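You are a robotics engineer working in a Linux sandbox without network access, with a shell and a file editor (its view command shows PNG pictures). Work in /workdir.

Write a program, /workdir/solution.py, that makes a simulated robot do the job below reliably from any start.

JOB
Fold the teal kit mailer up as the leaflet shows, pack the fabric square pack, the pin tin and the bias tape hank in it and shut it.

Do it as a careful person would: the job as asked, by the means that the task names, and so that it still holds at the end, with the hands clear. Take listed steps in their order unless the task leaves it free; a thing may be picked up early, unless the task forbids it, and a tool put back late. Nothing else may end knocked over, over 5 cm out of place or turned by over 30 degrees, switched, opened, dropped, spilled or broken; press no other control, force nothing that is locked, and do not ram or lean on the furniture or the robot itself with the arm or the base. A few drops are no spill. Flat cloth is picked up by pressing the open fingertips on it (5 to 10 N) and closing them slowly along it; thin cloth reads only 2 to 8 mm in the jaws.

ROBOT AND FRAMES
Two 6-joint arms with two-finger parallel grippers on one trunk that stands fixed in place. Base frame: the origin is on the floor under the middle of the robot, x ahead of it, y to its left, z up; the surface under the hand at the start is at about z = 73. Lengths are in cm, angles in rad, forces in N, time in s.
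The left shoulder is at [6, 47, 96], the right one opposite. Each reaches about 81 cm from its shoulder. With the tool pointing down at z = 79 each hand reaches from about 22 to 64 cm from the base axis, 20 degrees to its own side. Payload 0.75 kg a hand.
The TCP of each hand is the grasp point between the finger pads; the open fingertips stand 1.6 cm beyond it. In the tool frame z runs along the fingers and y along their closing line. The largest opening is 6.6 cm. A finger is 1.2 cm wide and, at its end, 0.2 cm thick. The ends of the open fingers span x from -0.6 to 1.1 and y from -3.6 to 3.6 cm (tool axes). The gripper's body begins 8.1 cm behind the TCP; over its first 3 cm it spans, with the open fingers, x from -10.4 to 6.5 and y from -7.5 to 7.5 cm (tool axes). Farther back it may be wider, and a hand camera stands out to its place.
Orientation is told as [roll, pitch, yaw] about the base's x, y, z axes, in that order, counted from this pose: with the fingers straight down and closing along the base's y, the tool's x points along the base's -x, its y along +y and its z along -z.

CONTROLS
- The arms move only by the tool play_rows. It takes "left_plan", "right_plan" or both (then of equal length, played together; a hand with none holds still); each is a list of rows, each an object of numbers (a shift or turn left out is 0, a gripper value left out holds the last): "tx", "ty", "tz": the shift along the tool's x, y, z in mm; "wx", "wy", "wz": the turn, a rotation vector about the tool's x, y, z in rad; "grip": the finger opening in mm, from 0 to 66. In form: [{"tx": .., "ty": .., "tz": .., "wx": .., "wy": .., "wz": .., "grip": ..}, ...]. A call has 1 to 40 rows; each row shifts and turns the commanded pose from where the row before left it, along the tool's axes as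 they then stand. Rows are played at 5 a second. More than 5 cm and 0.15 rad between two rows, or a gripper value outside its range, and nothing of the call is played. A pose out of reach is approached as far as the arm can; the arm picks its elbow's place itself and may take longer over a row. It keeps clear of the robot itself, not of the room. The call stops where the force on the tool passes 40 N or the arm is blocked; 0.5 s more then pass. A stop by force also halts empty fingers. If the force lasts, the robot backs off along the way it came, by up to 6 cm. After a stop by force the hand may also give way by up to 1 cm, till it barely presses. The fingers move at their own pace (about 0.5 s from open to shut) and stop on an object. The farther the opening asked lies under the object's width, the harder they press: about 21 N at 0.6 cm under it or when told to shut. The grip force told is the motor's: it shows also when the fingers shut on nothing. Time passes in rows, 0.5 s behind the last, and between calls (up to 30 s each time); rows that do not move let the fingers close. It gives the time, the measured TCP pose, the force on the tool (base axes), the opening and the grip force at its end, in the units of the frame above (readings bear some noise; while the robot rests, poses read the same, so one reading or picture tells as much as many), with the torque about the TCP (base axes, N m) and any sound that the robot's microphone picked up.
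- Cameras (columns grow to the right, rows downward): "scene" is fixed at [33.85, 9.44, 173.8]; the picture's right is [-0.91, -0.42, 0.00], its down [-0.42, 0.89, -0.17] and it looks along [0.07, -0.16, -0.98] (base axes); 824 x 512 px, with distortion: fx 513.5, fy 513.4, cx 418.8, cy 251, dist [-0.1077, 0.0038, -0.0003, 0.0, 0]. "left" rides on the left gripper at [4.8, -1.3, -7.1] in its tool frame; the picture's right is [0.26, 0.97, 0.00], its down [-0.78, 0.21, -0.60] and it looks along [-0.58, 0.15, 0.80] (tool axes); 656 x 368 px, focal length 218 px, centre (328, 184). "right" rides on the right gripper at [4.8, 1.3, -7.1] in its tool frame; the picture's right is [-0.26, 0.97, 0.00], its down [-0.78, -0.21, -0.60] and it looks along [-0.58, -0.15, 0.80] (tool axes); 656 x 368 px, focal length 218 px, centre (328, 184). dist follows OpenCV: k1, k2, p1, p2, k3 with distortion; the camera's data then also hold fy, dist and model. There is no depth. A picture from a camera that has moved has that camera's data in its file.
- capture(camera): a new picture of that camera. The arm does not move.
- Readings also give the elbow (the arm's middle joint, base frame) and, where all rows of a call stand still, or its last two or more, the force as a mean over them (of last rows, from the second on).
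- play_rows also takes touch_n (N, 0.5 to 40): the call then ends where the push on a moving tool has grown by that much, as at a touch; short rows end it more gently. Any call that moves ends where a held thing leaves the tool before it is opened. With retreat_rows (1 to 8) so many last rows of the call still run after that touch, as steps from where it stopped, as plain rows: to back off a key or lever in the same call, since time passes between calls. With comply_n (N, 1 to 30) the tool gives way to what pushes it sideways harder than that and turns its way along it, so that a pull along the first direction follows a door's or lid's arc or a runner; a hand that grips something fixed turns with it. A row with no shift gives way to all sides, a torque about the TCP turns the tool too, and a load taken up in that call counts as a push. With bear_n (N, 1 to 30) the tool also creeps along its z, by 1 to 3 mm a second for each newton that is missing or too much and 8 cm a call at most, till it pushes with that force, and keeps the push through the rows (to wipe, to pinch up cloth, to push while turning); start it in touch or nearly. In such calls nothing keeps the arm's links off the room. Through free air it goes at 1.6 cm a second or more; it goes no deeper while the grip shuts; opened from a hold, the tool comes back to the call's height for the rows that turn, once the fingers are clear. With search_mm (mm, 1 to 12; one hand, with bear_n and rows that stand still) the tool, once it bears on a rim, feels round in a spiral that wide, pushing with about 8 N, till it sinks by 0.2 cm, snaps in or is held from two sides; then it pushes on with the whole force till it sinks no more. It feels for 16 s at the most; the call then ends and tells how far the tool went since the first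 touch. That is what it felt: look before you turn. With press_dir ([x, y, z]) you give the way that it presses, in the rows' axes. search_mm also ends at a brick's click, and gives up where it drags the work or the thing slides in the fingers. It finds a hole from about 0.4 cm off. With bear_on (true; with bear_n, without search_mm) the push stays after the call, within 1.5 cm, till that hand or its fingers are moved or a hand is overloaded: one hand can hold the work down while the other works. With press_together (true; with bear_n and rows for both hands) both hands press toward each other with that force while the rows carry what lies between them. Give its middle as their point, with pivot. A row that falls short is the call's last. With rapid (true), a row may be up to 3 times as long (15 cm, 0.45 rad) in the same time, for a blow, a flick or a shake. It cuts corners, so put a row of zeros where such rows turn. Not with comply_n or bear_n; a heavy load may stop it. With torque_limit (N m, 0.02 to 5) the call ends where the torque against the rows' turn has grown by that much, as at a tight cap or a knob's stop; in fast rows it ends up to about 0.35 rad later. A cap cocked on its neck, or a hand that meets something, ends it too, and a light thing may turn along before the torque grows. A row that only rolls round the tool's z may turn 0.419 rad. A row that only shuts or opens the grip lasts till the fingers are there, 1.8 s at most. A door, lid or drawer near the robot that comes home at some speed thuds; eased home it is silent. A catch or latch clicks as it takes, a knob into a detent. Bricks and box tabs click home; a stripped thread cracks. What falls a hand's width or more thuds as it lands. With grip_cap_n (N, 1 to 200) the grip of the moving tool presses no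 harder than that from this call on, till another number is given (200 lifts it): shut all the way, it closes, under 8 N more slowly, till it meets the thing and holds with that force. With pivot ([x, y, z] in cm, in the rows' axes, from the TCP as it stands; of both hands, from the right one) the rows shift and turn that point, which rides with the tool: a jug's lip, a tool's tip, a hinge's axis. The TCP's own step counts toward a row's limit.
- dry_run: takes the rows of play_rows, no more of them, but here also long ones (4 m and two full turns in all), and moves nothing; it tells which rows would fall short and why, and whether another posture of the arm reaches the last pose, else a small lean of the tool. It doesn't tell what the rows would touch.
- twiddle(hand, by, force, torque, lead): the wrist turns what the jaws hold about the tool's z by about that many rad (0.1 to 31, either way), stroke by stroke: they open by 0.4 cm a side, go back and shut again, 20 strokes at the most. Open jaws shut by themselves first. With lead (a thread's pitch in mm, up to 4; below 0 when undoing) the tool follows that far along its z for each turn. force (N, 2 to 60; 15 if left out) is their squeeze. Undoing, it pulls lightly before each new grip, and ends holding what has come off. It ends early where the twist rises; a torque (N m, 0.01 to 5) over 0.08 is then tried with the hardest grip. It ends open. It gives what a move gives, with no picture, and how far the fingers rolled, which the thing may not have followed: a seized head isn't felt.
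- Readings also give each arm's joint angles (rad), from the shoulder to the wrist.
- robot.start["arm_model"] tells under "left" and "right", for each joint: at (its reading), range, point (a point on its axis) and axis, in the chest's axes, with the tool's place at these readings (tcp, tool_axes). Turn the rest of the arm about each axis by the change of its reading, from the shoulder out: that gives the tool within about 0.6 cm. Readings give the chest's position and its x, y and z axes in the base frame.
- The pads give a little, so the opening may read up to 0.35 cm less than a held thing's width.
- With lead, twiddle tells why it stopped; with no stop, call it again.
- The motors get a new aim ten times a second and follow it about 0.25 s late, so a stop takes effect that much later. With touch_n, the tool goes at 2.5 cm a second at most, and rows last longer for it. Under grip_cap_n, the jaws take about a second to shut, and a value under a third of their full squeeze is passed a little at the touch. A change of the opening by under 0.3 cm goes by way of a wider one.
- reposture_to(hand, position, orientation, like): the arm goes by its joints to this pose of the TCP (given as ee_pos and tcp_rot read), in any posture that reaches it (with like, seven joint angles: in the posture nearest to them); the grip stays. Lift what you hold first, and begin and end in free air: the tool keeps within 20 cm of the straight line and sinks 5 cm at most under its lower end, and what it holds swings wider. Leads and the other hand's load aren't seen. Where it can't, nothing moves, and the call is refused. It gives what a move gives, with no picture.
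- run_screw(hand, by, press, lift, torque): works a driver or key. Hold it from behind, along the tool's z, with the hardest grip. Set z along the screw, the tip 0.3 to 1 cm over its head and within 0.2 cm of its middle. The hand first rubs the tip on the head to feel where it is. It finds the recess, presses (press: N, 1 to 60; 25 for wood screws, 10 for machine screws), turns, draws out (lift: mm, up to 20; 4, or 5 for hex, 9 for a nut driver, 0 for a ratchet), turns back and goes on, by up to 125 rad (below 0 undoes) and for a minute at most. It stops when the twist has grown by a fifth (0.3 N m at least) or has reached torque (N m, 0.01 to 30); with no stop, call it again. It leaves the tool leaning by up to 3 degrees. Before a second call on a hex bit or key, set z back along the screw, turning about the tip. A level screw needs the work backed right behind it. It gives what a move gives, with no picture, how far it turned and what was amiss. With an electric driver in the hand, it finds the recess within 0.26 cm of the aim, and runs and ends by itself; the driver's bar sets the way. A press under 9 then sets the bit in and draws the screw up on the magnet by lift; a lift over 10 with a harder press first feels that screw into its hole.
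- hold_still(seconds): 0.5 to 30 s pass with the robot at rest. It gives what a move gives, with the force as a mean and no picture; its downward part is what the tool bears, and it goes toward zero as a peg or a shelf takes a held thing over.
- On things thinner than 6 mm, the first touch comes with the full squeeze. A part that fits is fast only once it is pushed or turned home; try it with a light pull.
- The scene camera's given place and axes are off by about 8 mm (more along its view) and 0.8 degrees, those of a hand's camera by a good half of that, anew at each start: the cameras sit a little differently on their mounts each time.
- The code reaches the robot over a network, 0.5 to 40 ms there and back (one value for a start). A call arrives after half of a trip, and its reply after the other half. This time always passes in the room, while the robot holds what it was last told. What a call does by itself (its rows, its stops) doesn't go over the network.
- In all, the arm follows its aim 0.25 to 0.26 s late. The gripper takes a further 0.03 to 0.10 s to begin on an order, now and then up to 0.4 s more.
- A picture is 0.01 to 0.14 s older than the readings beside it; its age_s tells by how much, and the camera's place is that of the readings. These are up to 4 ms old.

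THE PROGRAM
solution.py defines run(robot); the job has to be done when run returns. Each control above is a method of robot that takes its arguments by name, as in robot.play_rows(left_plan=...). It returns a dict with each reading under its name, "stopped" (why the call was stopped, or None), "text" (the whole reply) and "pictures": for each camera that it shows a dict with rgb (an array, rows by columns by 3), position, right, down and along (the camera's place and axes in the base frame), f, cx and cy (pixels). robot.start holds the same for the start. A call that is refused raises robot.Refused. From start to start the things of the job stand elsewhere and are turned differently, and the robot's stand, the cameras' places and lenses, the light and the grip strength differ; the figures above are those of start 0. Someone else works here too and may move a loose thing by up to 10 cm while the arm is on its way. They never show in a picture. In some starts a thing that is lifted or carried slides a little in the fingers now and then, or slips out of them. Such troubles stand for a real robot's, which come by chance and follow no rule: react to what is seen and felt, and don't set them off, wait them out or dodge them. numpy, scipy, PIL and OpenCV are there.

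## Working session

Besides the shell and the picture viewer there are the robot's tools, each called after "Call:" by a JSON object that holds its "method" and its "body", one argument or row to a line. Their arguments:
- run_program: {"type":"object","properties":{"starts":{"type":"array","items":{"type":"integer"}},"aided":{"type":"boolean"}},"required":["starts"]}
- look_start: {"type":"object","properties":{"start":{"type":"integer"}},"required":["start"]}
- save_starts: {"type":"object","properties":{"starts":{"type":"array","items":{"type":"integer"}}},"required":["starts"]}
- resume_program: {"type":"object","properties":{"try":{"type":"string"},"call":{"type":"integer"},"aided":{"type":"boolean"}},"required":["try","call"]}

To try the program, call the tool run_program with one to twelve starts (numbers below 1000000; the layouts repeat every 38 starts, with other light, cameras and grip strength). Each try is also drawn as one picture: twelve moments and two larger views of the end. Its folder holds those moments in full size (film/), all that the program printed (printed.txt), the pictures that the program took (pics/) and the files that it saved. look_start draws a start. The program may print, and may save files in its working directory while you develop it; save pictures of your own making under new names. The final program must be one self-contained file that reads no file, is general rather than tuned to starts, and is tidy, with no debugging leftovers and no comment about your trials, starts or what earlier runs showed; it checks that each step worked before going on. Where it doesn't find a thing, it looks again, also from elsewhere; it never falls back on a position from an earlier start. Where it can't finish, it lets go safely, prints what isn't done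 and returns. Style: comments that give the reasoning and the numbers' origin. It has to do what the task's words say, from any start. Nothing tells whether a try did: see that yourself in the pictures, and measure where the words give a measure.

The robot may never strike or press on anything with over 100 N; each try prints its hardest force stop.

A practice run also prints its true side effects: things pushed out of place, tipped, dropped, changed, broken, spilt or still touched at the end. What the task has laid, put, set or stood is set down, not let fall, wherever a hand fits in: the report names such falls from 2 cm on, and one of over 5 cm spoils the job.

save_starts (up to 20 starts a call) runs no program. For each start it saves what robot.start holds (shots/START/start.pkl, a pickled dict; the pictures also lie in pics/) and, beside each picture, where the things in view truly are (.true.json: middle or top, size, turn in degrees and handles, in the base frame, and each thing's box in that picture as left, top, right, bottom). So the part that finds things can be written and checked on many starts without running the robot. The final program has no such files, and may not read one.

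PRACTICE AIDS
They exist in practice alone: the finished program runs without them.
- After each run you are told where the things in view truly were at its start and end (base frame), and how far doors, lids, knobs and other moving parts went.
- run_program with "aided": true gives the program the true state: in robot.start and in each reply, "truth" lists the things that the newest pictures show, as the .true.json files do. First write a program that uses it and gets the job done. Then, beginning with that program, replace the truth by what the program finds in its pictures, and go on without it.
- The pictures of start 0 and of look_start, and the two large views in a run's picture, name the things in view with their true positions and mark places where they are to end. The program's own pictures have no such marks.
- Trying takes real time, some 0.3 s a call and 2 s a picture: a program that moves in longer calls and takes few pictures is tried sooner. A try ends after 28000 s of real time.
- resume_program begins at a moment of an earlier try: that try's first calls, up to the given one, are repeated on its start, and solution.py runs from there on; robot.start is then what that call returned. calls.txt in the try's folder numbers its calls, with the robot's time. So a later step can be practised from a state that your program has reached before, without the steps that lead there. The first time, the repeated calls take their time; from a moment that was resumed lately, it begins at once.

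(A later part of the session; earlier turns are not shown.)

Call:
{"method": "run_program", "body": {
  "starts": [104,47,49,61,64,70,39,73],
  "aided": true
}}

```text
start 104: the program ran to its end; ended at 1290 s after 509 calls; force stops 0; side effects: none; picture: runs/083_start104/film.png
truly, at the start (base frame, cm): teal kit mailer middle [29.2, -15.3, 73.1], turned -62.0 degrees; fabric square pack middle [40.9, 26.9, 74.2], turned -126.0 degrees; teal kit mailer inside top [29.5, -15.1, 73.3], turned -62.0 degrees; pin tin middle [46.6, 21.6, 74.2], turned -135.0 degrees; bias tape hank middle [52.8, 17.3, 74.2], turned -127.0 degrees; teal kit mailer back wall middle [37.0, -11.2, 73.1], turned to -0.0 degrees (shut 90.0, open 0.0); teal kit mailer left back ear middle [31.4, -1.1, 73.1], turned to 0.0 degrees (shut 90.0, open 0.0); teal kit mailer lid middle [44.6, -7.1, 73.1], turned to -0.0 degrees (shut 90.0, open 0.0); teal kit mailer left outer wall middle [23.3, -4.3, 73.1], turned to -0.0 degrees (shut 90.0, open 0.0); teal kit mailer right back ear middle [42.2, -21.4, 73.1], turned to 0.0 degrees (shut 90.0, open 0.0); notions tray middle [46.6, 22.1, 73.6], turned -130.0 degrees; teal kit mailer front wall middle [21.4, -19.4, 73.1], turned to 0.0 degrees (shut 90.0, open 0.0); teal kit mailer left lid wing middle [39.7, 2.2, 73.1], turned to 0.0 degrees (shut 90.0, open 0.0); teal kit mailer right outer wall middle [35.1, -26.3, 73.1], turned to -0.0 degrees (shut 90.0, open 0.0); teal kit mailer left wall top middle [21.7, -1.2, 73.1], turned to 0.0 degrees (shut 90.0, open 0.0); teal kit mailer right lid wing middle [49.6, -16.4, 73.1], turned to 0.0 degrees (shut 90.0, open 0.0)
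truly, at the end (base frame, cm): teal kit mailer middle [36.2, -4.0, 73.1], turned -91.0 degrees; padded mailer middle [47.5, -49.7, 73.7], turned -70.0 degrees; teal kit mailer right wall top middle [36.1, -13.0, 79.5], turned to 80.2 degrees (shut 90.0, open 0.0); teal kit mailer right front ear middle [32.8, -12.9, 76.3], turned to 89.5 degrees (shut 90.0, open 0.0); teal kit mailer right outer wall middle [36.1, -13.3, 76.3], turned to 89.6 degrees (shut 90.0, open 0.0); notions tray middle [47.3, 21.3, 73.6], turned -130.0 degrees; teal kit mailer right inner wall middle [36.1, -12.6, 76.5], turned to 99.1 degrees (shut 90.0, open 0.0); teal kit mailer right lid wing middle [36.2, -12.2, 76.9], turned to 89.0 degrees (shut 90.0, open 0.0); mailer flap middle [62.8, -44.1, 75.5], turned to -0.0 degrees (shut 0.0, open 135.0); teal kit mailer left wall top middle [36.4, 5.1, 79.5], turned to 80.3 degrees (shut 90.0, open 0.0); teal kit mailer lid middle [36.3, -4.0, 79.2], turned to 91.2 degrees (shut 90.0, open 0.0); teal kit mailer left outer wall middle [36.4, 5.4, 76.3], turned to 89.6 degrees (shut 90.0, open 0.0); teal kit mailer left inner wall middle [36.4, 4.7, 76.5], turned to 98.9 degrees (shut 90.0, open 0.0); teal kit mailer front wall middle [30.5, -3.9, 76.3], turned to 87.8 degrees (shut 90.0, open 0.0); teal kit mailer left lid wing middle [36.5, 4.3, 76.9], turned to 89.0 degrees (shut 90.0, open 0.0); teal kit mailer tuck flap middle [30.8, -3.9, 76.2], turned to 88.4 degrees (shut 90.0, open 0.0)
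truly, parts that move: teal kit mailer back wall turns from 90 (shut) to 0 (open) degrees: -0 at the start, -0.1 to 91.5 on the way, 91.2 at the end; teal kit mailer left back ear turns from 90 (shut) to 0 (open) degrees: 0 at the start, -6.7 to 134.5 on the way, 89.5 at the end; teal kit mailer lid turns from 90 (shut) to 0 (open) degrees: -0 at the start, -10.4 to 91.2 on the way, 91.2 at the end; teal kit mailer left outer wall turns from 90 (shut) to 0 (open) degrees: -0 at the start, -2 to 90.5 on the way, 89.6 at the end; teal kit mailer right back ear turns from 90 (shut) to 0 (open) degrees: 0 at the start, -6.7 to 134.7 on the way, 89.5 at the end; teal kit mailer front wall turns from 90 (shut) to 0 (open) degrees: 0 at the start, 0 to 146.8 on the way, 87.8 at the end; teal kit mailer left lid wing turns from 90 (shut) to 0 (open) degrees: 0 at the start, -0.5 to 95.6 on the way, 89 at the end; teal kit mailer right outer wall turns from 90 (shut) to 0 (open) degrees: -0 at the start, -0.1 to 90.4 on the way, 89.6 at the end
 0 1x2 2x2 3x2 4 5x2 6 7 8 9 10 11 12 13 14 15 16 17 18 19 20 21x3 DONE

start 47: the program ran to its end; ended at 1527 s after 592 calls; force stops 5, the hardest at 40 N; side effects: kit tray was pushed out of place; picture: runs/083_start47/film.png
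truly, at the start (base frame, cm): teal kit mailer middle [26.6, -24.0, 73.1], turned -73.0 degrees; fabric square pack middle [41.9, 13.4, 74.2], turned -139.0 degrees; teal kit mailer inside top [27.0, -23.8, 73.3], turned -73.0 degrees; pin tin middle [46.3, 7.0, 74.2], turned -148.0 degrees; bias tape hank middle [51.4, 1.4, 74.2], turned -140.0 degrees; teal kit mailer right back ear middle [38.2, -32.4, 73.1], turned to 0.0 degrees (shut 90.0, open 0.0); teal kit mailer right lid wing middle [46.4, -28.9, 73.1], turned to 0.0 degrees (shut 90.0, open 0.0); teal kit mailer right wall top middle [31.2, -39.3, 73.1], turned to 0.0 degrees (shut 90.0, open 0.0); teal kit mailer right outer wall middle [30.2, -35.9, 73.1], turned to -0.0 degrees (shut 90.0, open 0.0); teal kit mailer right inner wall middle [32.2, -42.5, 73.1], turned to 0.0 degrees (shut 90.0, open 0.0); teal kit mailer back wall middle [35.0, -21.4, 73.1], turned to -0.0 degrees (shut 90.0, open 0.0); teal kit mailer lid middle [43.3, -18.9, 73.1], turned to -0.0 degrees (shut 90.0, open 0.0); teal kit mailer tuck flap middle [51.2, -16.5, 73.1], turned to -0.0 degrees (shut 90.0, open 0.0); teal kit mailer right front ear middle [21.6, -37.5, 73.1], turned to -0.0 degrees (shut 90.0, open 0.0); notions tray middle [46.4, 7.4, 73.6], turned -143.0 degrees; teal kit mailer left lid wing middle [40.3, -8.8, 73.1], turned to 0.0 degrees (shut 90.0, open 0.0)
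truly, at the end (base frame, cm): teal kit mailer middle [28.1, -25.4, 73.2], turned -107.0 degrees; fabric square pack middle [30.2, -20.0, 74.2], turned 161.0 degrees; teal kit mailer inside top [28.4, -25.5, 73.3], turned -107.0 degrees; pin tin middle [28.7, -25.1, 74.1], turned 156.0 degrees; bias tape hank middle [27.4, -30.3, 74.1], turned -21.0 degrees; teal kit mailer right lid wing middle [26.9, -34.0, 83.7], turned to 79.1 degrees (shut 90.0, open 0.0); teal kit mailer tuck flap middle [27.4, -25.2, 91.5], turned to 23.5 degrees (shut 90.0, open 0.0); teal kit mailer right wall top middle [25.5, -34.0, 79.5], turned to 89.2 degrees (shut 90.0, open 0.0); teal kit mailer lid middle [31.4, -26.4, 84.5], turned to 22.1 degrees (shut 90.0, open 0.0); teal kit mailer right outer wall middle [25.4, -34.3, 76.3], turned to 89.5 degrees (shut 90.0, open 0.0); teal kit mailer right inner wall middle [25.6, -33.7, 76.4], turned to 90.2 degrees (shut 90.0, open 0.0); teal kit mailer right front ear middle [22.5, -33.1, 76.2], turned to 89.5 degrees (shut 90.0, open 0.0); teal kit mailer back wall middle [33.4, -27.0, 76.3], turned to 90.6 degrees (shut 90.0, open 0.0); teal kit mailer front wall middle [22.6, -23.8, 76.3], turned to 89.9 degrees (shut 90.0, open 0.0); teal kit mailer left lid wing middle [32.4, -16.7, 83.8], turned to 53.5 degrees (shut 90.0, open 0.0); teal kit mailer left wall top middle [30.6, -16.7, 79.4], turned to 94.8 degrees (shut 90.0, open 0.0)
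truly, parts that move: teal kit mailer right back ear turns from 90 (shut) to 0 (open) degrees: 0 at the start, -7.8 to 136.5 on the way, 89.5 at the end; teal kit mailer right lid wing turns from 90 (shut) to 0 (open) degrees: 0 at the start, -11.3 to 95.9 on the way, 79.1 at the end; teal kit mailer right wall top turns from 90 (shut) to 0 (open) degrees: 0 at the start, -3.2 to 98.5 on the way, 89.2 at the end; teal kit mailer right outer wall turns from 90 (shut) to 0 (open) degrees: -0 at the start, -0.1 to 90.5 on the way, 89.5 at the end; teal kit mailer right inner wall turns from 90 (shut) to 0 (open) degrees: 0 at the start, -4.4 to 111.1 on the way, 90.2 at the end; teal kit mailer back wall turns from 90 (shut) to 0 (open) degrees: -0 at the start, -0.1 to 91.2 on the way, 90.6 at the end; teal kit mailer lid turns from 90 (shut) to 0 (open) degrees: -0 at the start, -9.6 to 44.8 on the way, 22.1 at the end; teal kit mailer tuck flap turns from 90 (shut) to 0 (open) degrees: -0 at the start, -0.2 to 47.4 on the way, 23.5 at the end
Setback: stopped in row 6 (right hand): the force on the tool passed its limit at 40 N (the readings are from after the stop); the commanded pose is now the measured one
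Setback: stopped in row 17 (right hand): the force on the tool passed its limit at 40 N (the readings are from after the stop); the commanded pose is now the measured one
Setback: stopped in row 14 (right hand): the force on the tool passed its limit at 40 N (the readings are from after the stop); the commanded pose is now the measured one
Setback: stopped in row 13 (right hand): the force on the tool passed its limit at 40 N (the readings are from after the stop); the commanded pose is now the measured one
Setback: a pose is out of reach
Setback: a pose is out of reach
Setback: a pose is out of reach
Setback: a pose is out of reach
 0 1x2(39reach) 2x2 3x2 4 5x2 6 7 8 9 10 11 12 13 14 15 16 17(355pose1.3,0.1,0.1) 18 19 20x2 21x8(510pose1.2,1.7,1.3 527pose1.2,1.4,1.2 544reach 558reach) NOT DONE shut the lid

start 49: the program ran to its end; ended at 1444 s after 549 calls; force stops 1, the hardest at 40 N; side effects: none; picture: runs/083_start49/film.png
truly, at the start (base frame, cm): teal kit mailer middle [28.8, -15.6, 73.1], turned -77.0 degrees; fabric square pack middle [41.0, 11.6, 74.2], turned -82.0 degrees; teal kit mailer inside top [29.2, -15.5, 73.3], turned -77.0 degrees; pin tin middle [48.8, 11.7, 74.2], turned -91.0 degrees; bias tape hank middle [56.3, 12.9, 74.2], turned -83.0 degrees; teal kit mailer back wall middle [37.4, -13.5, 73.1], turned to -0.0 degrees (shut 90.0, open 0.0); teal kit mailer right back ear middle [39.9, -24.8, 73.1], turned to 0.0 degrees (shut 90.0, open 0.0); teal kit mailer lid middle [45.8, -11.6, 73.1], turned to -0.0 degrees (shut 90.0, open 0.0); teal kit mailer right outer wall middle [31.7, -27.7, 73.1], turned to -0.0 degrees (shut 90.0, open 0.0); teal kit mailer right lid wing middle [48.2, -21.8,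 73.1], turned to 0.0 degrees (shut 90.0, open 0.0); teal kit mailer right wall top middle [32.5, -31.1, 73.1], turned to 0.0 degrees (shut 90.0, open 0.0); teal kit mailer right inner wall middle [33.3, -34.5, 73.1], turned to 0.0 degrees (shut 90.0, open 0.0); teal kit mailer left back ear middle [34.6, -2.4, 73.1], turned to 0.0 degrees (shut 90.0, open 0.0); teal kit mailer front wall middle [20.3, -17.6, 73.1], turned to 0.0 degrees (shut 90.0, open 0.0); teal kit mailer right front ear middle [23.0, -28.7, 73.1], turned to -0.0 degrees (shut 90.0, open 0.0); teal kit mailer left lid wing middle [43.4, -1.3, 73.1], turned to 0.0 degrees (shut 90.0, open 0.0)
truly, at the end (base frame, cm): mailer flap middle [40.8, -56.4, 75.5], turned to -0.0 degrees (shut 0.0, open 135.0); teal kit mailer right wall top middle [35.2, -17.3, 79.5], turned to 78.1 degrees (shut 90.0, open 0.0); teal kit mailer right outer wall middle [35.1, -17.7, 76.3], turned to 89.7 degrees (shut 90.0, open 0.0); teal kit mailer right inner wall middle [35.4, -17.0, 76.5], turned to 101.1 degrees (shut 90.0, open 0.0); teal kit mailer right lid wing middle [35.6, -16.6, 76.9], turned to 89.1 degrees (shut 90.0, open 0.0); padded mailer middle [55.8, -50.1, 73.7], turned 113.0 degrees; teal kit mailer lid middle [38.2, -8.8, 79.2], turned to 91.2 degrees (shut 90.0, open 0.0); teal kit mailer back wall middle [43.5, -10.7, 76.3], turned to 91.2 degrees (shut 90.0, open 0.0); teal kit mailer tuck flap middle [33.1, -7.1, 76.2], turned to 88.3 degrees (shut 90.0, open 0.0); teal kit mailer front wall middle [32.7, -6.9, 76.3], turned to 87.3 degrees (shut 90.0, open 0.0); notions tray middle [48.5, 12.1, 73.6], turned -86.0 degrees
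truly, parts that move: teal kit mailer back wall turns from 90 (shut) to 0 (open) degrees: -0 at the start, -0.1 to 91.2 on the way, 91.2 at the end; teal kit mailer right back ear turns from 90 (shut) to 0 (open) degrees: 0 at the start, -1 to 134 on the way, 89.5 at the end; teal kit mailer lid turns from 90 (shut) to 0 (open) degrees: -0 at the start, -9.2 to 91.2 on the way, 91.2 at the end; teal kit mailer right outer wall turns from 90 (shut) to 0 (open) degrees: -0 at the start, -0.2 to 92.1 on the way, 89.7 at the end; teal kit mailer right lid wing turns from 90 (shut) to 0 (open) degrees: 0 at the start, -11.9 to 97 on the way, 89.1 at the end; teal kit mailer right wall top turns from 90 (shut) to 0 (open) degrees: 0 at the start, -3.4 to 94.2 on the way, 78.1 at the end; teal kit mailer right inner wall turns from 90 (shut) to 0 (open) degrees: 0 at the start, -1 to 110 on the way, 101.1 at the end; teal kit mailer left back ear turns from 90 (shut) to 0 (open) degrees: 0 at the start, -6.4 to 135.9 on the way, 89.5 at the end
Setback: stopped in row 3 (right hand): the force on the tool passed its limit at 40 N (the readings are from after the stop); the commanded pose is now the measured one
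 0 1x2 2x2 3x3 4 5x2 6 7 8 9 10 11 12 13(292reach) 14x2 15 16 17 18 19 20 21x3 DONE

start 61: the program ran to its end; ended at 790 s after 333 calls; force stops 1, the hardest at 46 N; side effects: none; picture: runs/083_start61/film.png
truly, at the start (base frame, cm): teal kit mailer middle [27.0, -15.4, 73.1], turned -88.0 degrees; fabric square pack middle [54.1, 12.3, 74.2], turned 47.0 degrees; teal kit mailer inside top [27.4, -15.4, 73.3], turned -88.0 degrees; pin tin middle [49.1, 18.3, 74.2], turned 38.0 degrees; bias tape hank middle [43.4, 23.3, 74.2], turned 46.0 degrees; notions tray middle [49.0, 17.8, 73.6], turned 43.0 degrees; teal kit mailer back wall middle [35.8, -15.2, 73.1], turned to -0.0 degrees (shut 90.0, open 0.0); teal kit mailer left back ear middle [35.4, -3.7, 73.1], turned to 0.0 degrees (shut 90.0, open 0.0); teal kit mailer lid middle [44.5, -14.9, 73.1], turned to -0.0 degrees (shut 90.0, open 0.0); teal kit mailer left outer wall middle [26.7, -2.9, 73.1], turned to -0.0 degrees (shut 90.0, open 0.0); teal kit mailer left lid wing middle [44.2, -4.4, 73.1], turned to 0.0 degrees (shut 90.0, open 0.0); teal kit mailer left inner wall middle [26.5, 4.0, 73.1], turned to 0.0 degrees (shut 90.0, open 0.0); teal kit mailer right back ear middle [36.0, -26.7, 73.1], turned to 0.0 degrees (shut 90.0, open 0.0); teal kit mailer left wall top middle [26.6, 0.6, 73.1], turned to 0.0 degrees (shut 90.0, open 0.0); teal kit mailer front wall middle [18.3, -15.7, 73.1], turned to 0.0 degrees (shut 90.0, open 0.0); teal kit mailer right outer wall middle [27.4, -27.9, 73.1], turned to -0.0 degrees (shut 90.0, open 0.0)
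truly, at the end (base frame, cm): teal kit mailer middle [37.0, -12.7, 73.2], turned -87.0 degrees; fabric square pack middle [55.0, 13.3, 74.2], turned 50.0 degrees; teal kit mailer inside top [37.4, -12.6, 73.3], turned -87.0 degrees; pin tin middle [49.6, 19.0, 74.2], turned 41.0 degrees; bias tape hank middle [43.7, 23.7, 74.2], turned 49.0 degrees; teal kit mailer right front ear middle [29.1, -24.6, 73.7], turned to 0.2 degrees (shut 90.0, open 0.0); teal kit mailer front wall middle [28.3, -13.2, 73.7], turned to 10.1 degrees (shut 90.0, open 0.0); teal kit mailer right outer wall middle [37.7, -25.1, 73.2], turned to 0.1 degrees (shut 90.0, open 0.0); teal kit mailer right inner wall middle [38.1, -31.6, 74.7], turned to 30.8 degrees (shut 90.0, open 0.0); teal kit mailer left front ear middle [27.7, -1.7, 73.7], turned to 0.7 degrees (shut 90.0, open 0.0); teal kit mailer right wall top middle [37.9, -28.6, 73.2], turned to -0.2 degrees (shut 90.0, open 0.0); teal kit mailer right lid wing middle [45.0, -22.7, 84.9], turned to 5.4 degrees (shut 90.0, open 0.0); teal kit mailer tuck flap middle [45.9, -12.1, 93.0], turned to 0.3 degrees (shut 90.0, open 0.0); teal kit mailer lid middle [44.6, -12.2, 84.8], turned to 1.1 degrees (shut 90.0, open 0.0); teal kit mailer right back ear middle [43.9, -23.8, 76.1], turned to -1.0 degrees (shut 90.0, open 0.0); teal kit mailer back wall middle [43.2, -12.3, 76.3], turned to 80.0 degrees (shut 90.0, open 0.0)
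truly, parts that move: teal kit mailer back wall turns from 90 (shut) to 0 (open) degrees: -0 at the start, -0.2 to 81.5 on the way, 80 at the end; teal kit mailer left back ear turns from 90 (shut) to 0 (open) degrees: 0 at the start, -7.4 to 0.7 on the way, -1 at the end; teal kit mailer lid turns from 90 (shut) to 0 (open) degrees: -0 at the start, -0.5 to 9.3 on the way, 1.1 at the end; teal kit mailer left outer wall turns from 90 (shut) to 0 (open) degrees: -0 at the start, -2 to 2.1 on the way, -0 at the end; teal kit mailer left lid wing turns from 90 (shut) to 0 (open) degrees: 0 at the start, 0 to 0.5 on the way, 0.3 at the end; teal kit mailer left inner wall turns from 90 (shut) to 0 (open) degrees: 0 at the start, 0 to 39.1 on the way, 29.7 at the end; teal kit mailer right back ear turns from 90 (shut) to 0 (open) degrees: 0 at the start, -7.4 to 0.4 on the way, -1 at the end; teal kit mailer left wall top turns from 90 (shut) to 0 (open) degrees: 0 at the start, -1 to 2 on the way, -0 at the end
Setback: stopped in row 6 (right hand): the force on the tool passed its limit at 46 N (the readings are from after the stop); the commanded pose is now the measured one
Setback: a pose is out of reach
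Setback: a pose is out of reach
Setback: a pose is out of reach
Setback: a pose is out of reach
Setback: a pose is out of reach
Setback: a pose is out of reach
Setback: a pose is out of reach
 0 1x2 2x2 3x2 4 5x7 6 7x4(252reach 258reach 264reach 266reach) NOT DONE stand the front wall up

start 64: the program ran to its end; ended at 1335 s after 524 calls; force stops 0; side effects: none; picture: runs/083_start64/film.png
truly, at the start (base frame, cm): teal kit mailer middle [29.1, -23.5, 73.1], turned -113.0 degrees; fabric square pack middle [46.3, 11.2, 74.2], turned 105.0 degrees; teal kit mailer inside top [29.4, -23.6, 73.3], turned -113.0 degrees; pin tin middle [38.5, 10.1, 74.2], turned 96.0 degrees; bias tape hank middle [31.3, 8.1, 74.2], turned 104.0 degrees; teal kit mailer lid middle [45.1, -30.3, 73.1], turned to -0.0 degrees (shut 90.0, open 0.0); teal kit mailer tuck flap middle [52.7, -33.5, 73.1], turned to -0.0 degrees (shut 90.0, open 0.0); teal kit mailer right lid wing middle [41.1, -40.0, 73.1], turned to 0.0 degrees (shut 90.0, open 0.0); teal kit mailer back wall middle [37.2, -26.9, 73.1], turned to -0.0 degrees (shut 90.0, open 0.0); teal kit mailer left lid wing middle [49.3, -20.6, 73.1], turned to 0.0 degrees (shut 90.0, open 0.0); teal kit mailer right back ear middle [32.6, -37.5, 73.1], turned to 0.0 degrees (shut 90.0, open 0.0); teal kit mailer left back ear middle [41.5, -16.3, 73.1], turned to 0.0 degrees (shut 90.0, open 0.0); teal kit mailer right outer wall middle [24.2, -35.0, 73.1], turned to -0.0 degrees (shut 90.0, open 0.0); teal kit mailer left outer wall middle [34.0, -12.0, 73.1], turned to -0.0 degrees (shut 90.0, open 0.0); teal kit mailer right wall top middle [22.8, -38.2, 73.1], turned to 0.0 degrees (shut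 90.0, open 0.0); kit mailer leaflet middle [73.5, -20.0, 86.3], turned -90.0 degrees
truly, at the end (base frame, cm): teal kit mailer middle [38.9, -10.0, 73.1], turned -107.0 degrees; teal kit mailer right wall top middle [36.3, -18.6, 79.5], turned to 80.3 degrees (shut 90.0, open 0.0); teal kit mailer right outer wall middle [36.2, -18.9, 76.3], turned to 89.6 degrees (shut 90.0, open 0.0); teal kit mailer right front ear middle [33.1, -17.6, 76.3], turned to 89.5 degrees (shut 90.0, open 0.0); teal kit mailer right inner wall middle [36.4, -18.3, 76.5], turned to 98.9 degrees (shut 90.0, open 0.0); teal kit mailer right lid wing middle [36.6, -17.9, 76.9], turned to 89.0 degrees (shut 90.0, open 0.0); teal kit mailer lid middle [39.0, -10.0, 79.2], turned to 91.2 degrees (shut 90.0, open 0.0); teal kit mailer back wall middle [44.3, -11.6, 76.3], turned to 91.2 degrees (shut 90.0, open 0.0); padded mailer middle [57.3, -61.5, 73.7], turned -83.0 degrees; teal kit mailer tuck flap middle [33.8, -8.4, 76.2], turned to 88.3 degrees (shut 90.0, open 0.0); teal kit mailer front wall middle [33.3, -8.3, 76.3], turned to 86.2 degrees (shut 90.0, open 0.0); notions tray middle [39.2, 10.0, 73.6], turned 101.0 degrees
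truly, parts that move: teal kit mailer lid turns from 90 (shut) to 0 (open) degrees: -0 at the start, -8.7 to 91.2 on the way, 91.2 at the end; teal kit mailer tuck flap turns from 90 (shut) to 0 (open) degrees: -0 at the start, -0.5 to 107.5 on the way, 88.3 at the end; teal kit mailer right lid wing turns from 90 (shut) to 0 (open) degrees: 0 at the start, -12.2 to 96.3 on the way, 89 at the end; teal kit mailer back wall turns from 90 (shut) to 0 (open) degrees: -0 at the start, -0.1 to 91.2 on the way, 91.2 at the end; teal kit mailer left lid wing turns from 90 (shut) to 0 (open) degrees: 0 at the start, -0.9 to 94.3 on the way, 89 at the end; teal kit mailer right back ear turns from 90 (shut) to 0 (open) degrees: 0 at the start, -2.5 to 131.9 on the way, 89.5 at the end; teal kit mailer left back ear turns from 90 (shut) to 0 (open) degrees: 0 at the start, -6.4 to 138.4 on the way, 89.5 at the end; teal kit mailer right outer wall turns from 90 (shut) to 0 (open) degrees: -0 at the start, -0.1 to 90.4 on the way, 89.6 at the end
 0 1x2 2x2 3x2 4 5x2 6 7 8 9 10 11 12 13 14 15 16 17 18 19 20 21x3 DONE

start 70: the program ran to its end; ended at 1537 s after 618 calls; force stops 0; side effects: none; picture: runs/083_start70/film.png
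truly, at the start (base frame, cm): teal kit mailer middle [26.8, -14.7, 73.1], turned -73.0 degrees; fabric square pack middle [37.5, 24.6, 74.2], turned -179.0 degrees; teal kit mailer inside top [27.2, -14.6, 73.3], turned -73.0 degrees; pin tin middle [36.7, 16.8, 74.2], turned 172.0 degrees; bias tape hank middle [37.0, 9.3, 74.2], turned -180.0 degrees; notions tray middle [37.1, 17.1, 73.6], turned 177.0 degrees; teal kit mailer left outer wall middle [23.3, -2.7, 73.1], turned to -0.0 degrees (shut 90.0, open 0.0); teal kit mailer back wall middle [35.3, -12.2, 73.1], turned to -0.0 degrees (shut 90.0, open 0.0); teal kit mailer left back ear middle [31.9, -1.2, 73.1], turned to 0.0 degrees (shut 90.0, open 0.0); teal kit mailer left lid wing middle [40.6, 0.4, 73.1], turned to 0.0 degrees (shut 90.0, open 0.0); teal kit mailer left wall top middle [22.3, 0.6, 73.1], turned to 0.0 degrees (shut 90.0, open 0.0); teal kit mailer front wall middle [18.4, -17.2, 73.1], turned to 0.0 degrees (shut 90.0, open 0.0); teal kit mailer left inner wall middle [21.3, 3.9, 73.1], turned to 0.0 degrees (shut 90.0, open 0.0); teal kit mailer lid middle [43.6, -9.7, 73.1], turned to -0.0 degrees (shut 90.0, open 0.0); teal kit mailer right outer wall middle [30.4, -26.7, 73.1], turned to -0.0 degrees (shut 90.0, open 0.0); teal kit mailer right back ear middle [38.4, -23.3, 73.1], turned to 0.0 degrees (shut 90.0, open 0.0)
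truly, at the end (base frame, cm): teal kit mailer middle [42.1, -9.9, 73.1], turned -104.0 degrees; pin tin middle [40.1, -8.9, 74.1], turned 166.0 degrees; teal kit mailer right wall top middle [39.9, -18.7, 79.4], turned to 93.6 degrees (shut 90.0, open 0.0); padded mailer middle [48.1, -54.4, 73.7], turned -76.0 degrees; teal kit mailer right front ear middle [36.6, -17.8, 76.4], turned to 89.5 degrees (shut 90.0, open 0.0); teal kit mailer right outer wall middle [39.8, -19.0, 76.3], turned to 89.5 degrees (shut 90.0, open 0.0); teal kit mailer right lid wing middle [40.5, -18.0, 77.7], turned to 88.8 degrees (shut 90.0, open 0.0); teal kit mailer right inner wall middle [40.0, -18.3, 76.3], turned to 85.8 degrees (shut 90.0, open 0.0); notions tray middle [38.6, 19.4, 73.6], turned -180.0 degrees; teal kit mailer lid middle [42.8, -10.1, 80.0], turned to 89.2 degrees (shut 90.0, open 0.0); teal kit mailer tuck flap middle [37.2, -8.6, 77.8], turned to 87.7 degrees (shut 90.0, open 0.0); teal kit mailer front wall middle [36.4, -8.4, 76.3], turned to 85.5 degrees (shut 90.0, open 0.0); mailer flap middle [63.9, -50.5, 75.5], turned to -0.0 degrees (shut 0.0, open 135.0); teal kit mailer back wall middle [47.9, -11.4, 76.3], turned to 84.8 degrees (shut 90.0, open 0.0)
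truly, parts that move: teal kit mailer left outer wall turns from 90 (shut) to 0 (open) degrees: -0 at the start, -1.9 to 90.5 on the way, 89.5 at the end; teal kit mailer back wall turns from 90 (shut) to 0 (open) degrees: -0 at the start, -0.1 to 91.2 on the way, 84.8 at the end; teal kit mailer left back ear turns from 90 (shut) to 0 (open) degrees: 0 at the start, -7.1 to 141.4 on the way, 89.4 at the end; teal kit mailer left lid wing turns from 90 (shut) to 0 (open) degrees: 0 at the start, 0 to 97.1 on the way, 88.8 at the end; teal kit mailer left wall top turns from 90 (shut) to 0 (open) degrees: 0 at the start, -3.6 to 98.5 on the way, 86.4 at the end; teal kit mailer front wall turns from 90 (shut) to 0 (open) degrees: 0 at the start, 0 to 148.3 on the way, 85.5 at the end; teal kit mailer left inner wall turns from 90 (shut) to 0 (open) degrees: 0 at the start, -2.7 to 111.1 on the way, 93 at the end; teal kit mailer lid turns from 90 (shut) to 0 (open) degrees: -0 at the start, -9.9 to 89.5 on the way, 89.2 at the end
Setback: the mailer has moved
 0 1x2 2x2 3x2 4 5x2 6 7 8 9 10 11 12 13 14 15 16 17 18 19 20 21x8 NOT DONE shut the lid

start 39: the program ran to its end; ended at 1446 s after 567 calls; force stops 0; side effects: none; picture: runs/083_start39/film.png
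truly, at the start (base frame, cm): teal kit mailer middle [29.2, -19.2, 73.1], turned -95.0 degrees; fabric square pack middle [42.5, 1.3, 74.2], turned 5.0 degrees; teal kit mailer inside top [29.6, -19.2, 73.3], turned -95.0 degrees; pin tin middle [42.8, 9.1, 74.2], turned -4.0 degrees; bias tape hank middle [41.9, 16.6, 74.2], turned 4.0 degrees; teal kit mailer right lid wing middle [45.8, -31.1, 73.1], turned to 0.0 degrees (shut 90.0, open 0.0); teal kit mailer right back ear middle [36.9, -31.4, 73.1], turned to 0.0 degrees (shut 90.0, open 0.0); notions tray middle [42.4, 8.8, 73.6], turned 1.0 degrees; teal kit mailer lid middle [46.6, -20.6, 73.1], turned to -0.0 degrees (shut 90.0, open 0.0); teal kit mailer left inner wall middle [30.8, 0.1, 73.1], turned to 0.0 degrees (shut 90.0, open 0.0); teal kit mailer back wall middle [38.0, -19.9, 73.1], turned to -0.0 degrees (shut 90.0, open 0.0); teal kit mailer tuck flap middle [54.9, -21.3, 73.1], turned to -0.0 degrees (shut 90.0, open 0.0); teal kit mailer left wall top middle [30.5, -3.3, 73.1], turned to 0.0 degrees (shut 90.0, open 0.0); teal kit mailer right outer wall middle [28.2, -31.7, 73.1], turned to -0.0 degrees (shut 90.0, open 0.0); teal kit mailer right wall top middle [27.9, -35.2, 73.1], turned to 0.0 degrees (shut 90.0, open 0.0); teal kit mailer right inner wall middle [27.7, -38.6, 73.1], turned to 0.0 degrees (shut 90.0, open 0.0)
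truly, at the end (base frame, cm): mailer flap middle [33.0, -55.8, 75.5], turned to -0.0 degrees (shut 0.0, open 135.0); teal kit mailer right wall top middle [35.1, -26.5, 79.4], turned to 93.7 degrees (shut 90.0, open 0.0); teal kit mailer right outer wall middle [35.1, -26.8, 76.3], turned to 89.6 degrees (shut 90.0, open 0.0); teal kit mailer right lid wing middle [35.0, -25.7, 76.9], turned to 89.0 degrees (shut 90.0, open 0.0); teal kit mailer right inner wall middle [35.0, -26.1, 76.3], turned to 85.6 degrees (shut 90.0, open 0.0); teal kit mailer lid middle [33.1, -17.7, 79.2], turned to 91.3 degrees (shut 90.0, open 0.0); teal kit mailer front wall middle [27.5, -18.9, 76.3], turned to 89.2 degrees (shut 90.0, open 0.0); teal kit mailer tuck flap middle [27.8, -18.9, 76.2], turned to 88.3 degrees (shut 90.0, open 0.0); padded mailer middle [49.1, -58.8, 73.7], turned 79.0 degrees; teal kit mailer back wall middle [38.5, -16.4, 76.3], turned to 91.1 degrees (shut 90.0, open 0.0); teal kit mailer left wall top middle [31.1, -8.9, 79.5], turned to 88.2 degrees (shut 90.0, open 0.0); teal kit mailer left lid wing middle [31.3, -9.6, 76.9], turned to 89.0 degrees (shut 90.0, open 0.0); teal kit mailer left inner wall middle [31.1, -9.3, 76.4], turned to 91.1 degrees (shut 90.0, open 0.0); teal kit mailer left outer wall middle [31.0, -8.6, 76.3], turned to 89.6 degrees (shut 90.0, open 0.0); notions tray middle [44.4, 9.1, 73.6], turned 10.0 degrees
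truly, parts that move: teal kit mailer right lid wing turns from 90 (shut) to 0 (open) degrees: 0 at the start, -11.7 to 96.9 on the way, 89 at the end; teal kit mailer right back ear turns from 90 (shut) to 0 (open) degrees: 0 at the start, -1.1 to 136.1 on the way, 89.5 at the end; teal kit mailer lid turns from 90 (shut) to 0 (open) degrees: -0 at the start, -8.9 to 91.3 on the way, 91.3 at the end; teal kit mailer left inner wall turns from 90 (shut) to 0 (open) degrees: 0 at the start, -5.8 to 111.7 on the way, 91.1 at the end; teal kit mailer back wall turns from 90 (shut) to 0 (open) degrees: -0 at the start, -0.2 to 91.2 on the way, 91.1 at the end; teal kit mailer tuck flap turns from 90 (shut) to 0 (open) degrees: -0 at the start, -0 to 107.7 on the way, 88.3 at the end; teal kit mailer left wall top turns from 90 (shut) to 0 (open) degrees: 0 at the start, -5.1 to 98.6 on the way, 88.2 at the end; teal kit mailer right outer wall turns from 90 (shut) to 0 (open) degrees: -0 at the start, -0.1 to 90.6 on the way, 89.6 at the end
 0(3pose1.1,1.4,0.2) 1x2 2x3 3x2 4 5x2 6 7x2(226reach) 8 9 10 11 12 13 14 15 16 17 18 19 20 21x3(520reach) DONE

start 73: the program ran to its end; ended at 1487 s after 585 calls; force stops 0; side effects: none; picture: runs/083_start73/film.png
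truly, at the start (base frame, cm): teal kit mailer middle [33.0, -15.5, 73.1], turned -60.0 degrees; fabric square pack middle [32.9, 18.0, 74.2], turned -83.0 degrees; teal kit mailer inside top [33.3, -15.3, 73.3], turned -60.0 degrees; pin tin middle [40.8, 18.0, 74.2], turned -92.0 degrees; bias tape hank middle [48.2, 19.0, 74.2], turned -84.0 degrees; notions tray middle [40.4, 18.4, 73.6], turned -87.0 degrees; teal kit mailer back wall middle [40.6, -11.1, 73.1], turned to -0.0 degrees (shut 90.0, open 0.0); teal kit mailer left lid wing middle [42.8, 2.4, 73.1], turned to 0.0 degrees (shut 90.0, open 0.0); teal kit mailer left outer wall middle [26.7, -4.7, 73.1], turned to -0.0 degrees (shut 90.0, open 0.0); teal kit mailer left back ear middle [34.7, -1.2, 73.1], turned to 0.0 degrees (shut 90.0, open 0.0); teal kit mailer left wall top middle [25.0, -1.7, 73.1], turned to 0.0 degrees (shut 90.0, open 0.0); teal kit mailer front wall middle [25.4, -19.9, 73.1], turned to 0.0 degrees (shut 90.0, open 0.0); teal kit mailer left front ear middle [19.7, -9.9, 73.1], turned to -0.0 degrees (shut 90.0, open 0.0); teal kit mailer lid middle [48.1, -6.8, 73.1], turned to -0.0 degrees (shut 90.0, open 0.0); teal kit mailer left inner wall middle [23.3, 1.3, 73.1], turned to 0.0 degrees (shut 90.0, open 0.0); teal kit mailer right back ear middle [46.2, -21.1, 73.1], turned to 0.0 degrees (shut 90.0, open 0.0)
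truly, at the end (base frame, cm): notions tray middle [40.6, 18.7, 73.6], turned -88.0 degrees; padded mailer middle [56.2, -54.7, 73.7], turned -94.0 degrees; teal kit mailer right wall top middle [48.7, -13.1, 79.4], turned to 93.6 degrees (shut 90.0, open 0.0); teal kit mailer right lid wing middle [48.3, -12.3, 79.3], turned to 88.5 degrees (shut 90.0, open 0.0); teal kit mailer right outer wall middle [48.6, -13.4, 76.3], turned to 89.6 degrees (shut 90.0, open 0.0); teal kit mailer tuck flap middle [42.3, -3.4, 82.4], turned to 40.8 degrees (shut 90.0, open 0.0)
truly, parts that move: teal kit mailer back wall turns from 90 (shut) to 0 (open) degrees: -0 at the start, -0.1 to 91.2 on the way, 90.5 at the end; teal kit mailer left lid wing turns from 90 (shut) to 0 (open) degrees: 0 at the start, -0.6 to 97.2 on the way, 88.5 at the end; teal kit mailer left outer wall turns from 90 (shut) to 0 (open) degrees: -0 at the start, -2.7 to 90.4 on the way, 89.6 at the end; teal kit mailer left back ear turns from 90 (shut) to 0 (open) degrees: 0 at the start, -6.5 to 135.5 on the way, 89.5 at the end; teal kit mailer left wall top turns from 90 (shut) to 0 (open) degrees: 0 at the start, -3.6 to 99.2 on the way, 86.6 at the end; teal kit mailer front wall turns from 90 (shut) to 0 (open) degrees: 0 at the start, 0 to 146.3 on the way, 91.2 at the end; teal kit mailer left front ear turns from 90 (shut) to 0 (open) degrees: -0 at the start, -22.9 to 144.3 on the way, 89.5 at the end; teal kit mailer lid turns from 90 (shut) to 0 (open) degrees: -0 at the start, -9.2 to 88.3 on the way, 68.4 at the end
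Setback: the mailer has moved
 0 1x2 2x2 3x2 4 5x2 6 7 8 9 10 11 12 13 14 15 16 17 18 19 20 21x8(520pose-1.8,0.2,-0.2) NOT DONE shut the lid
```

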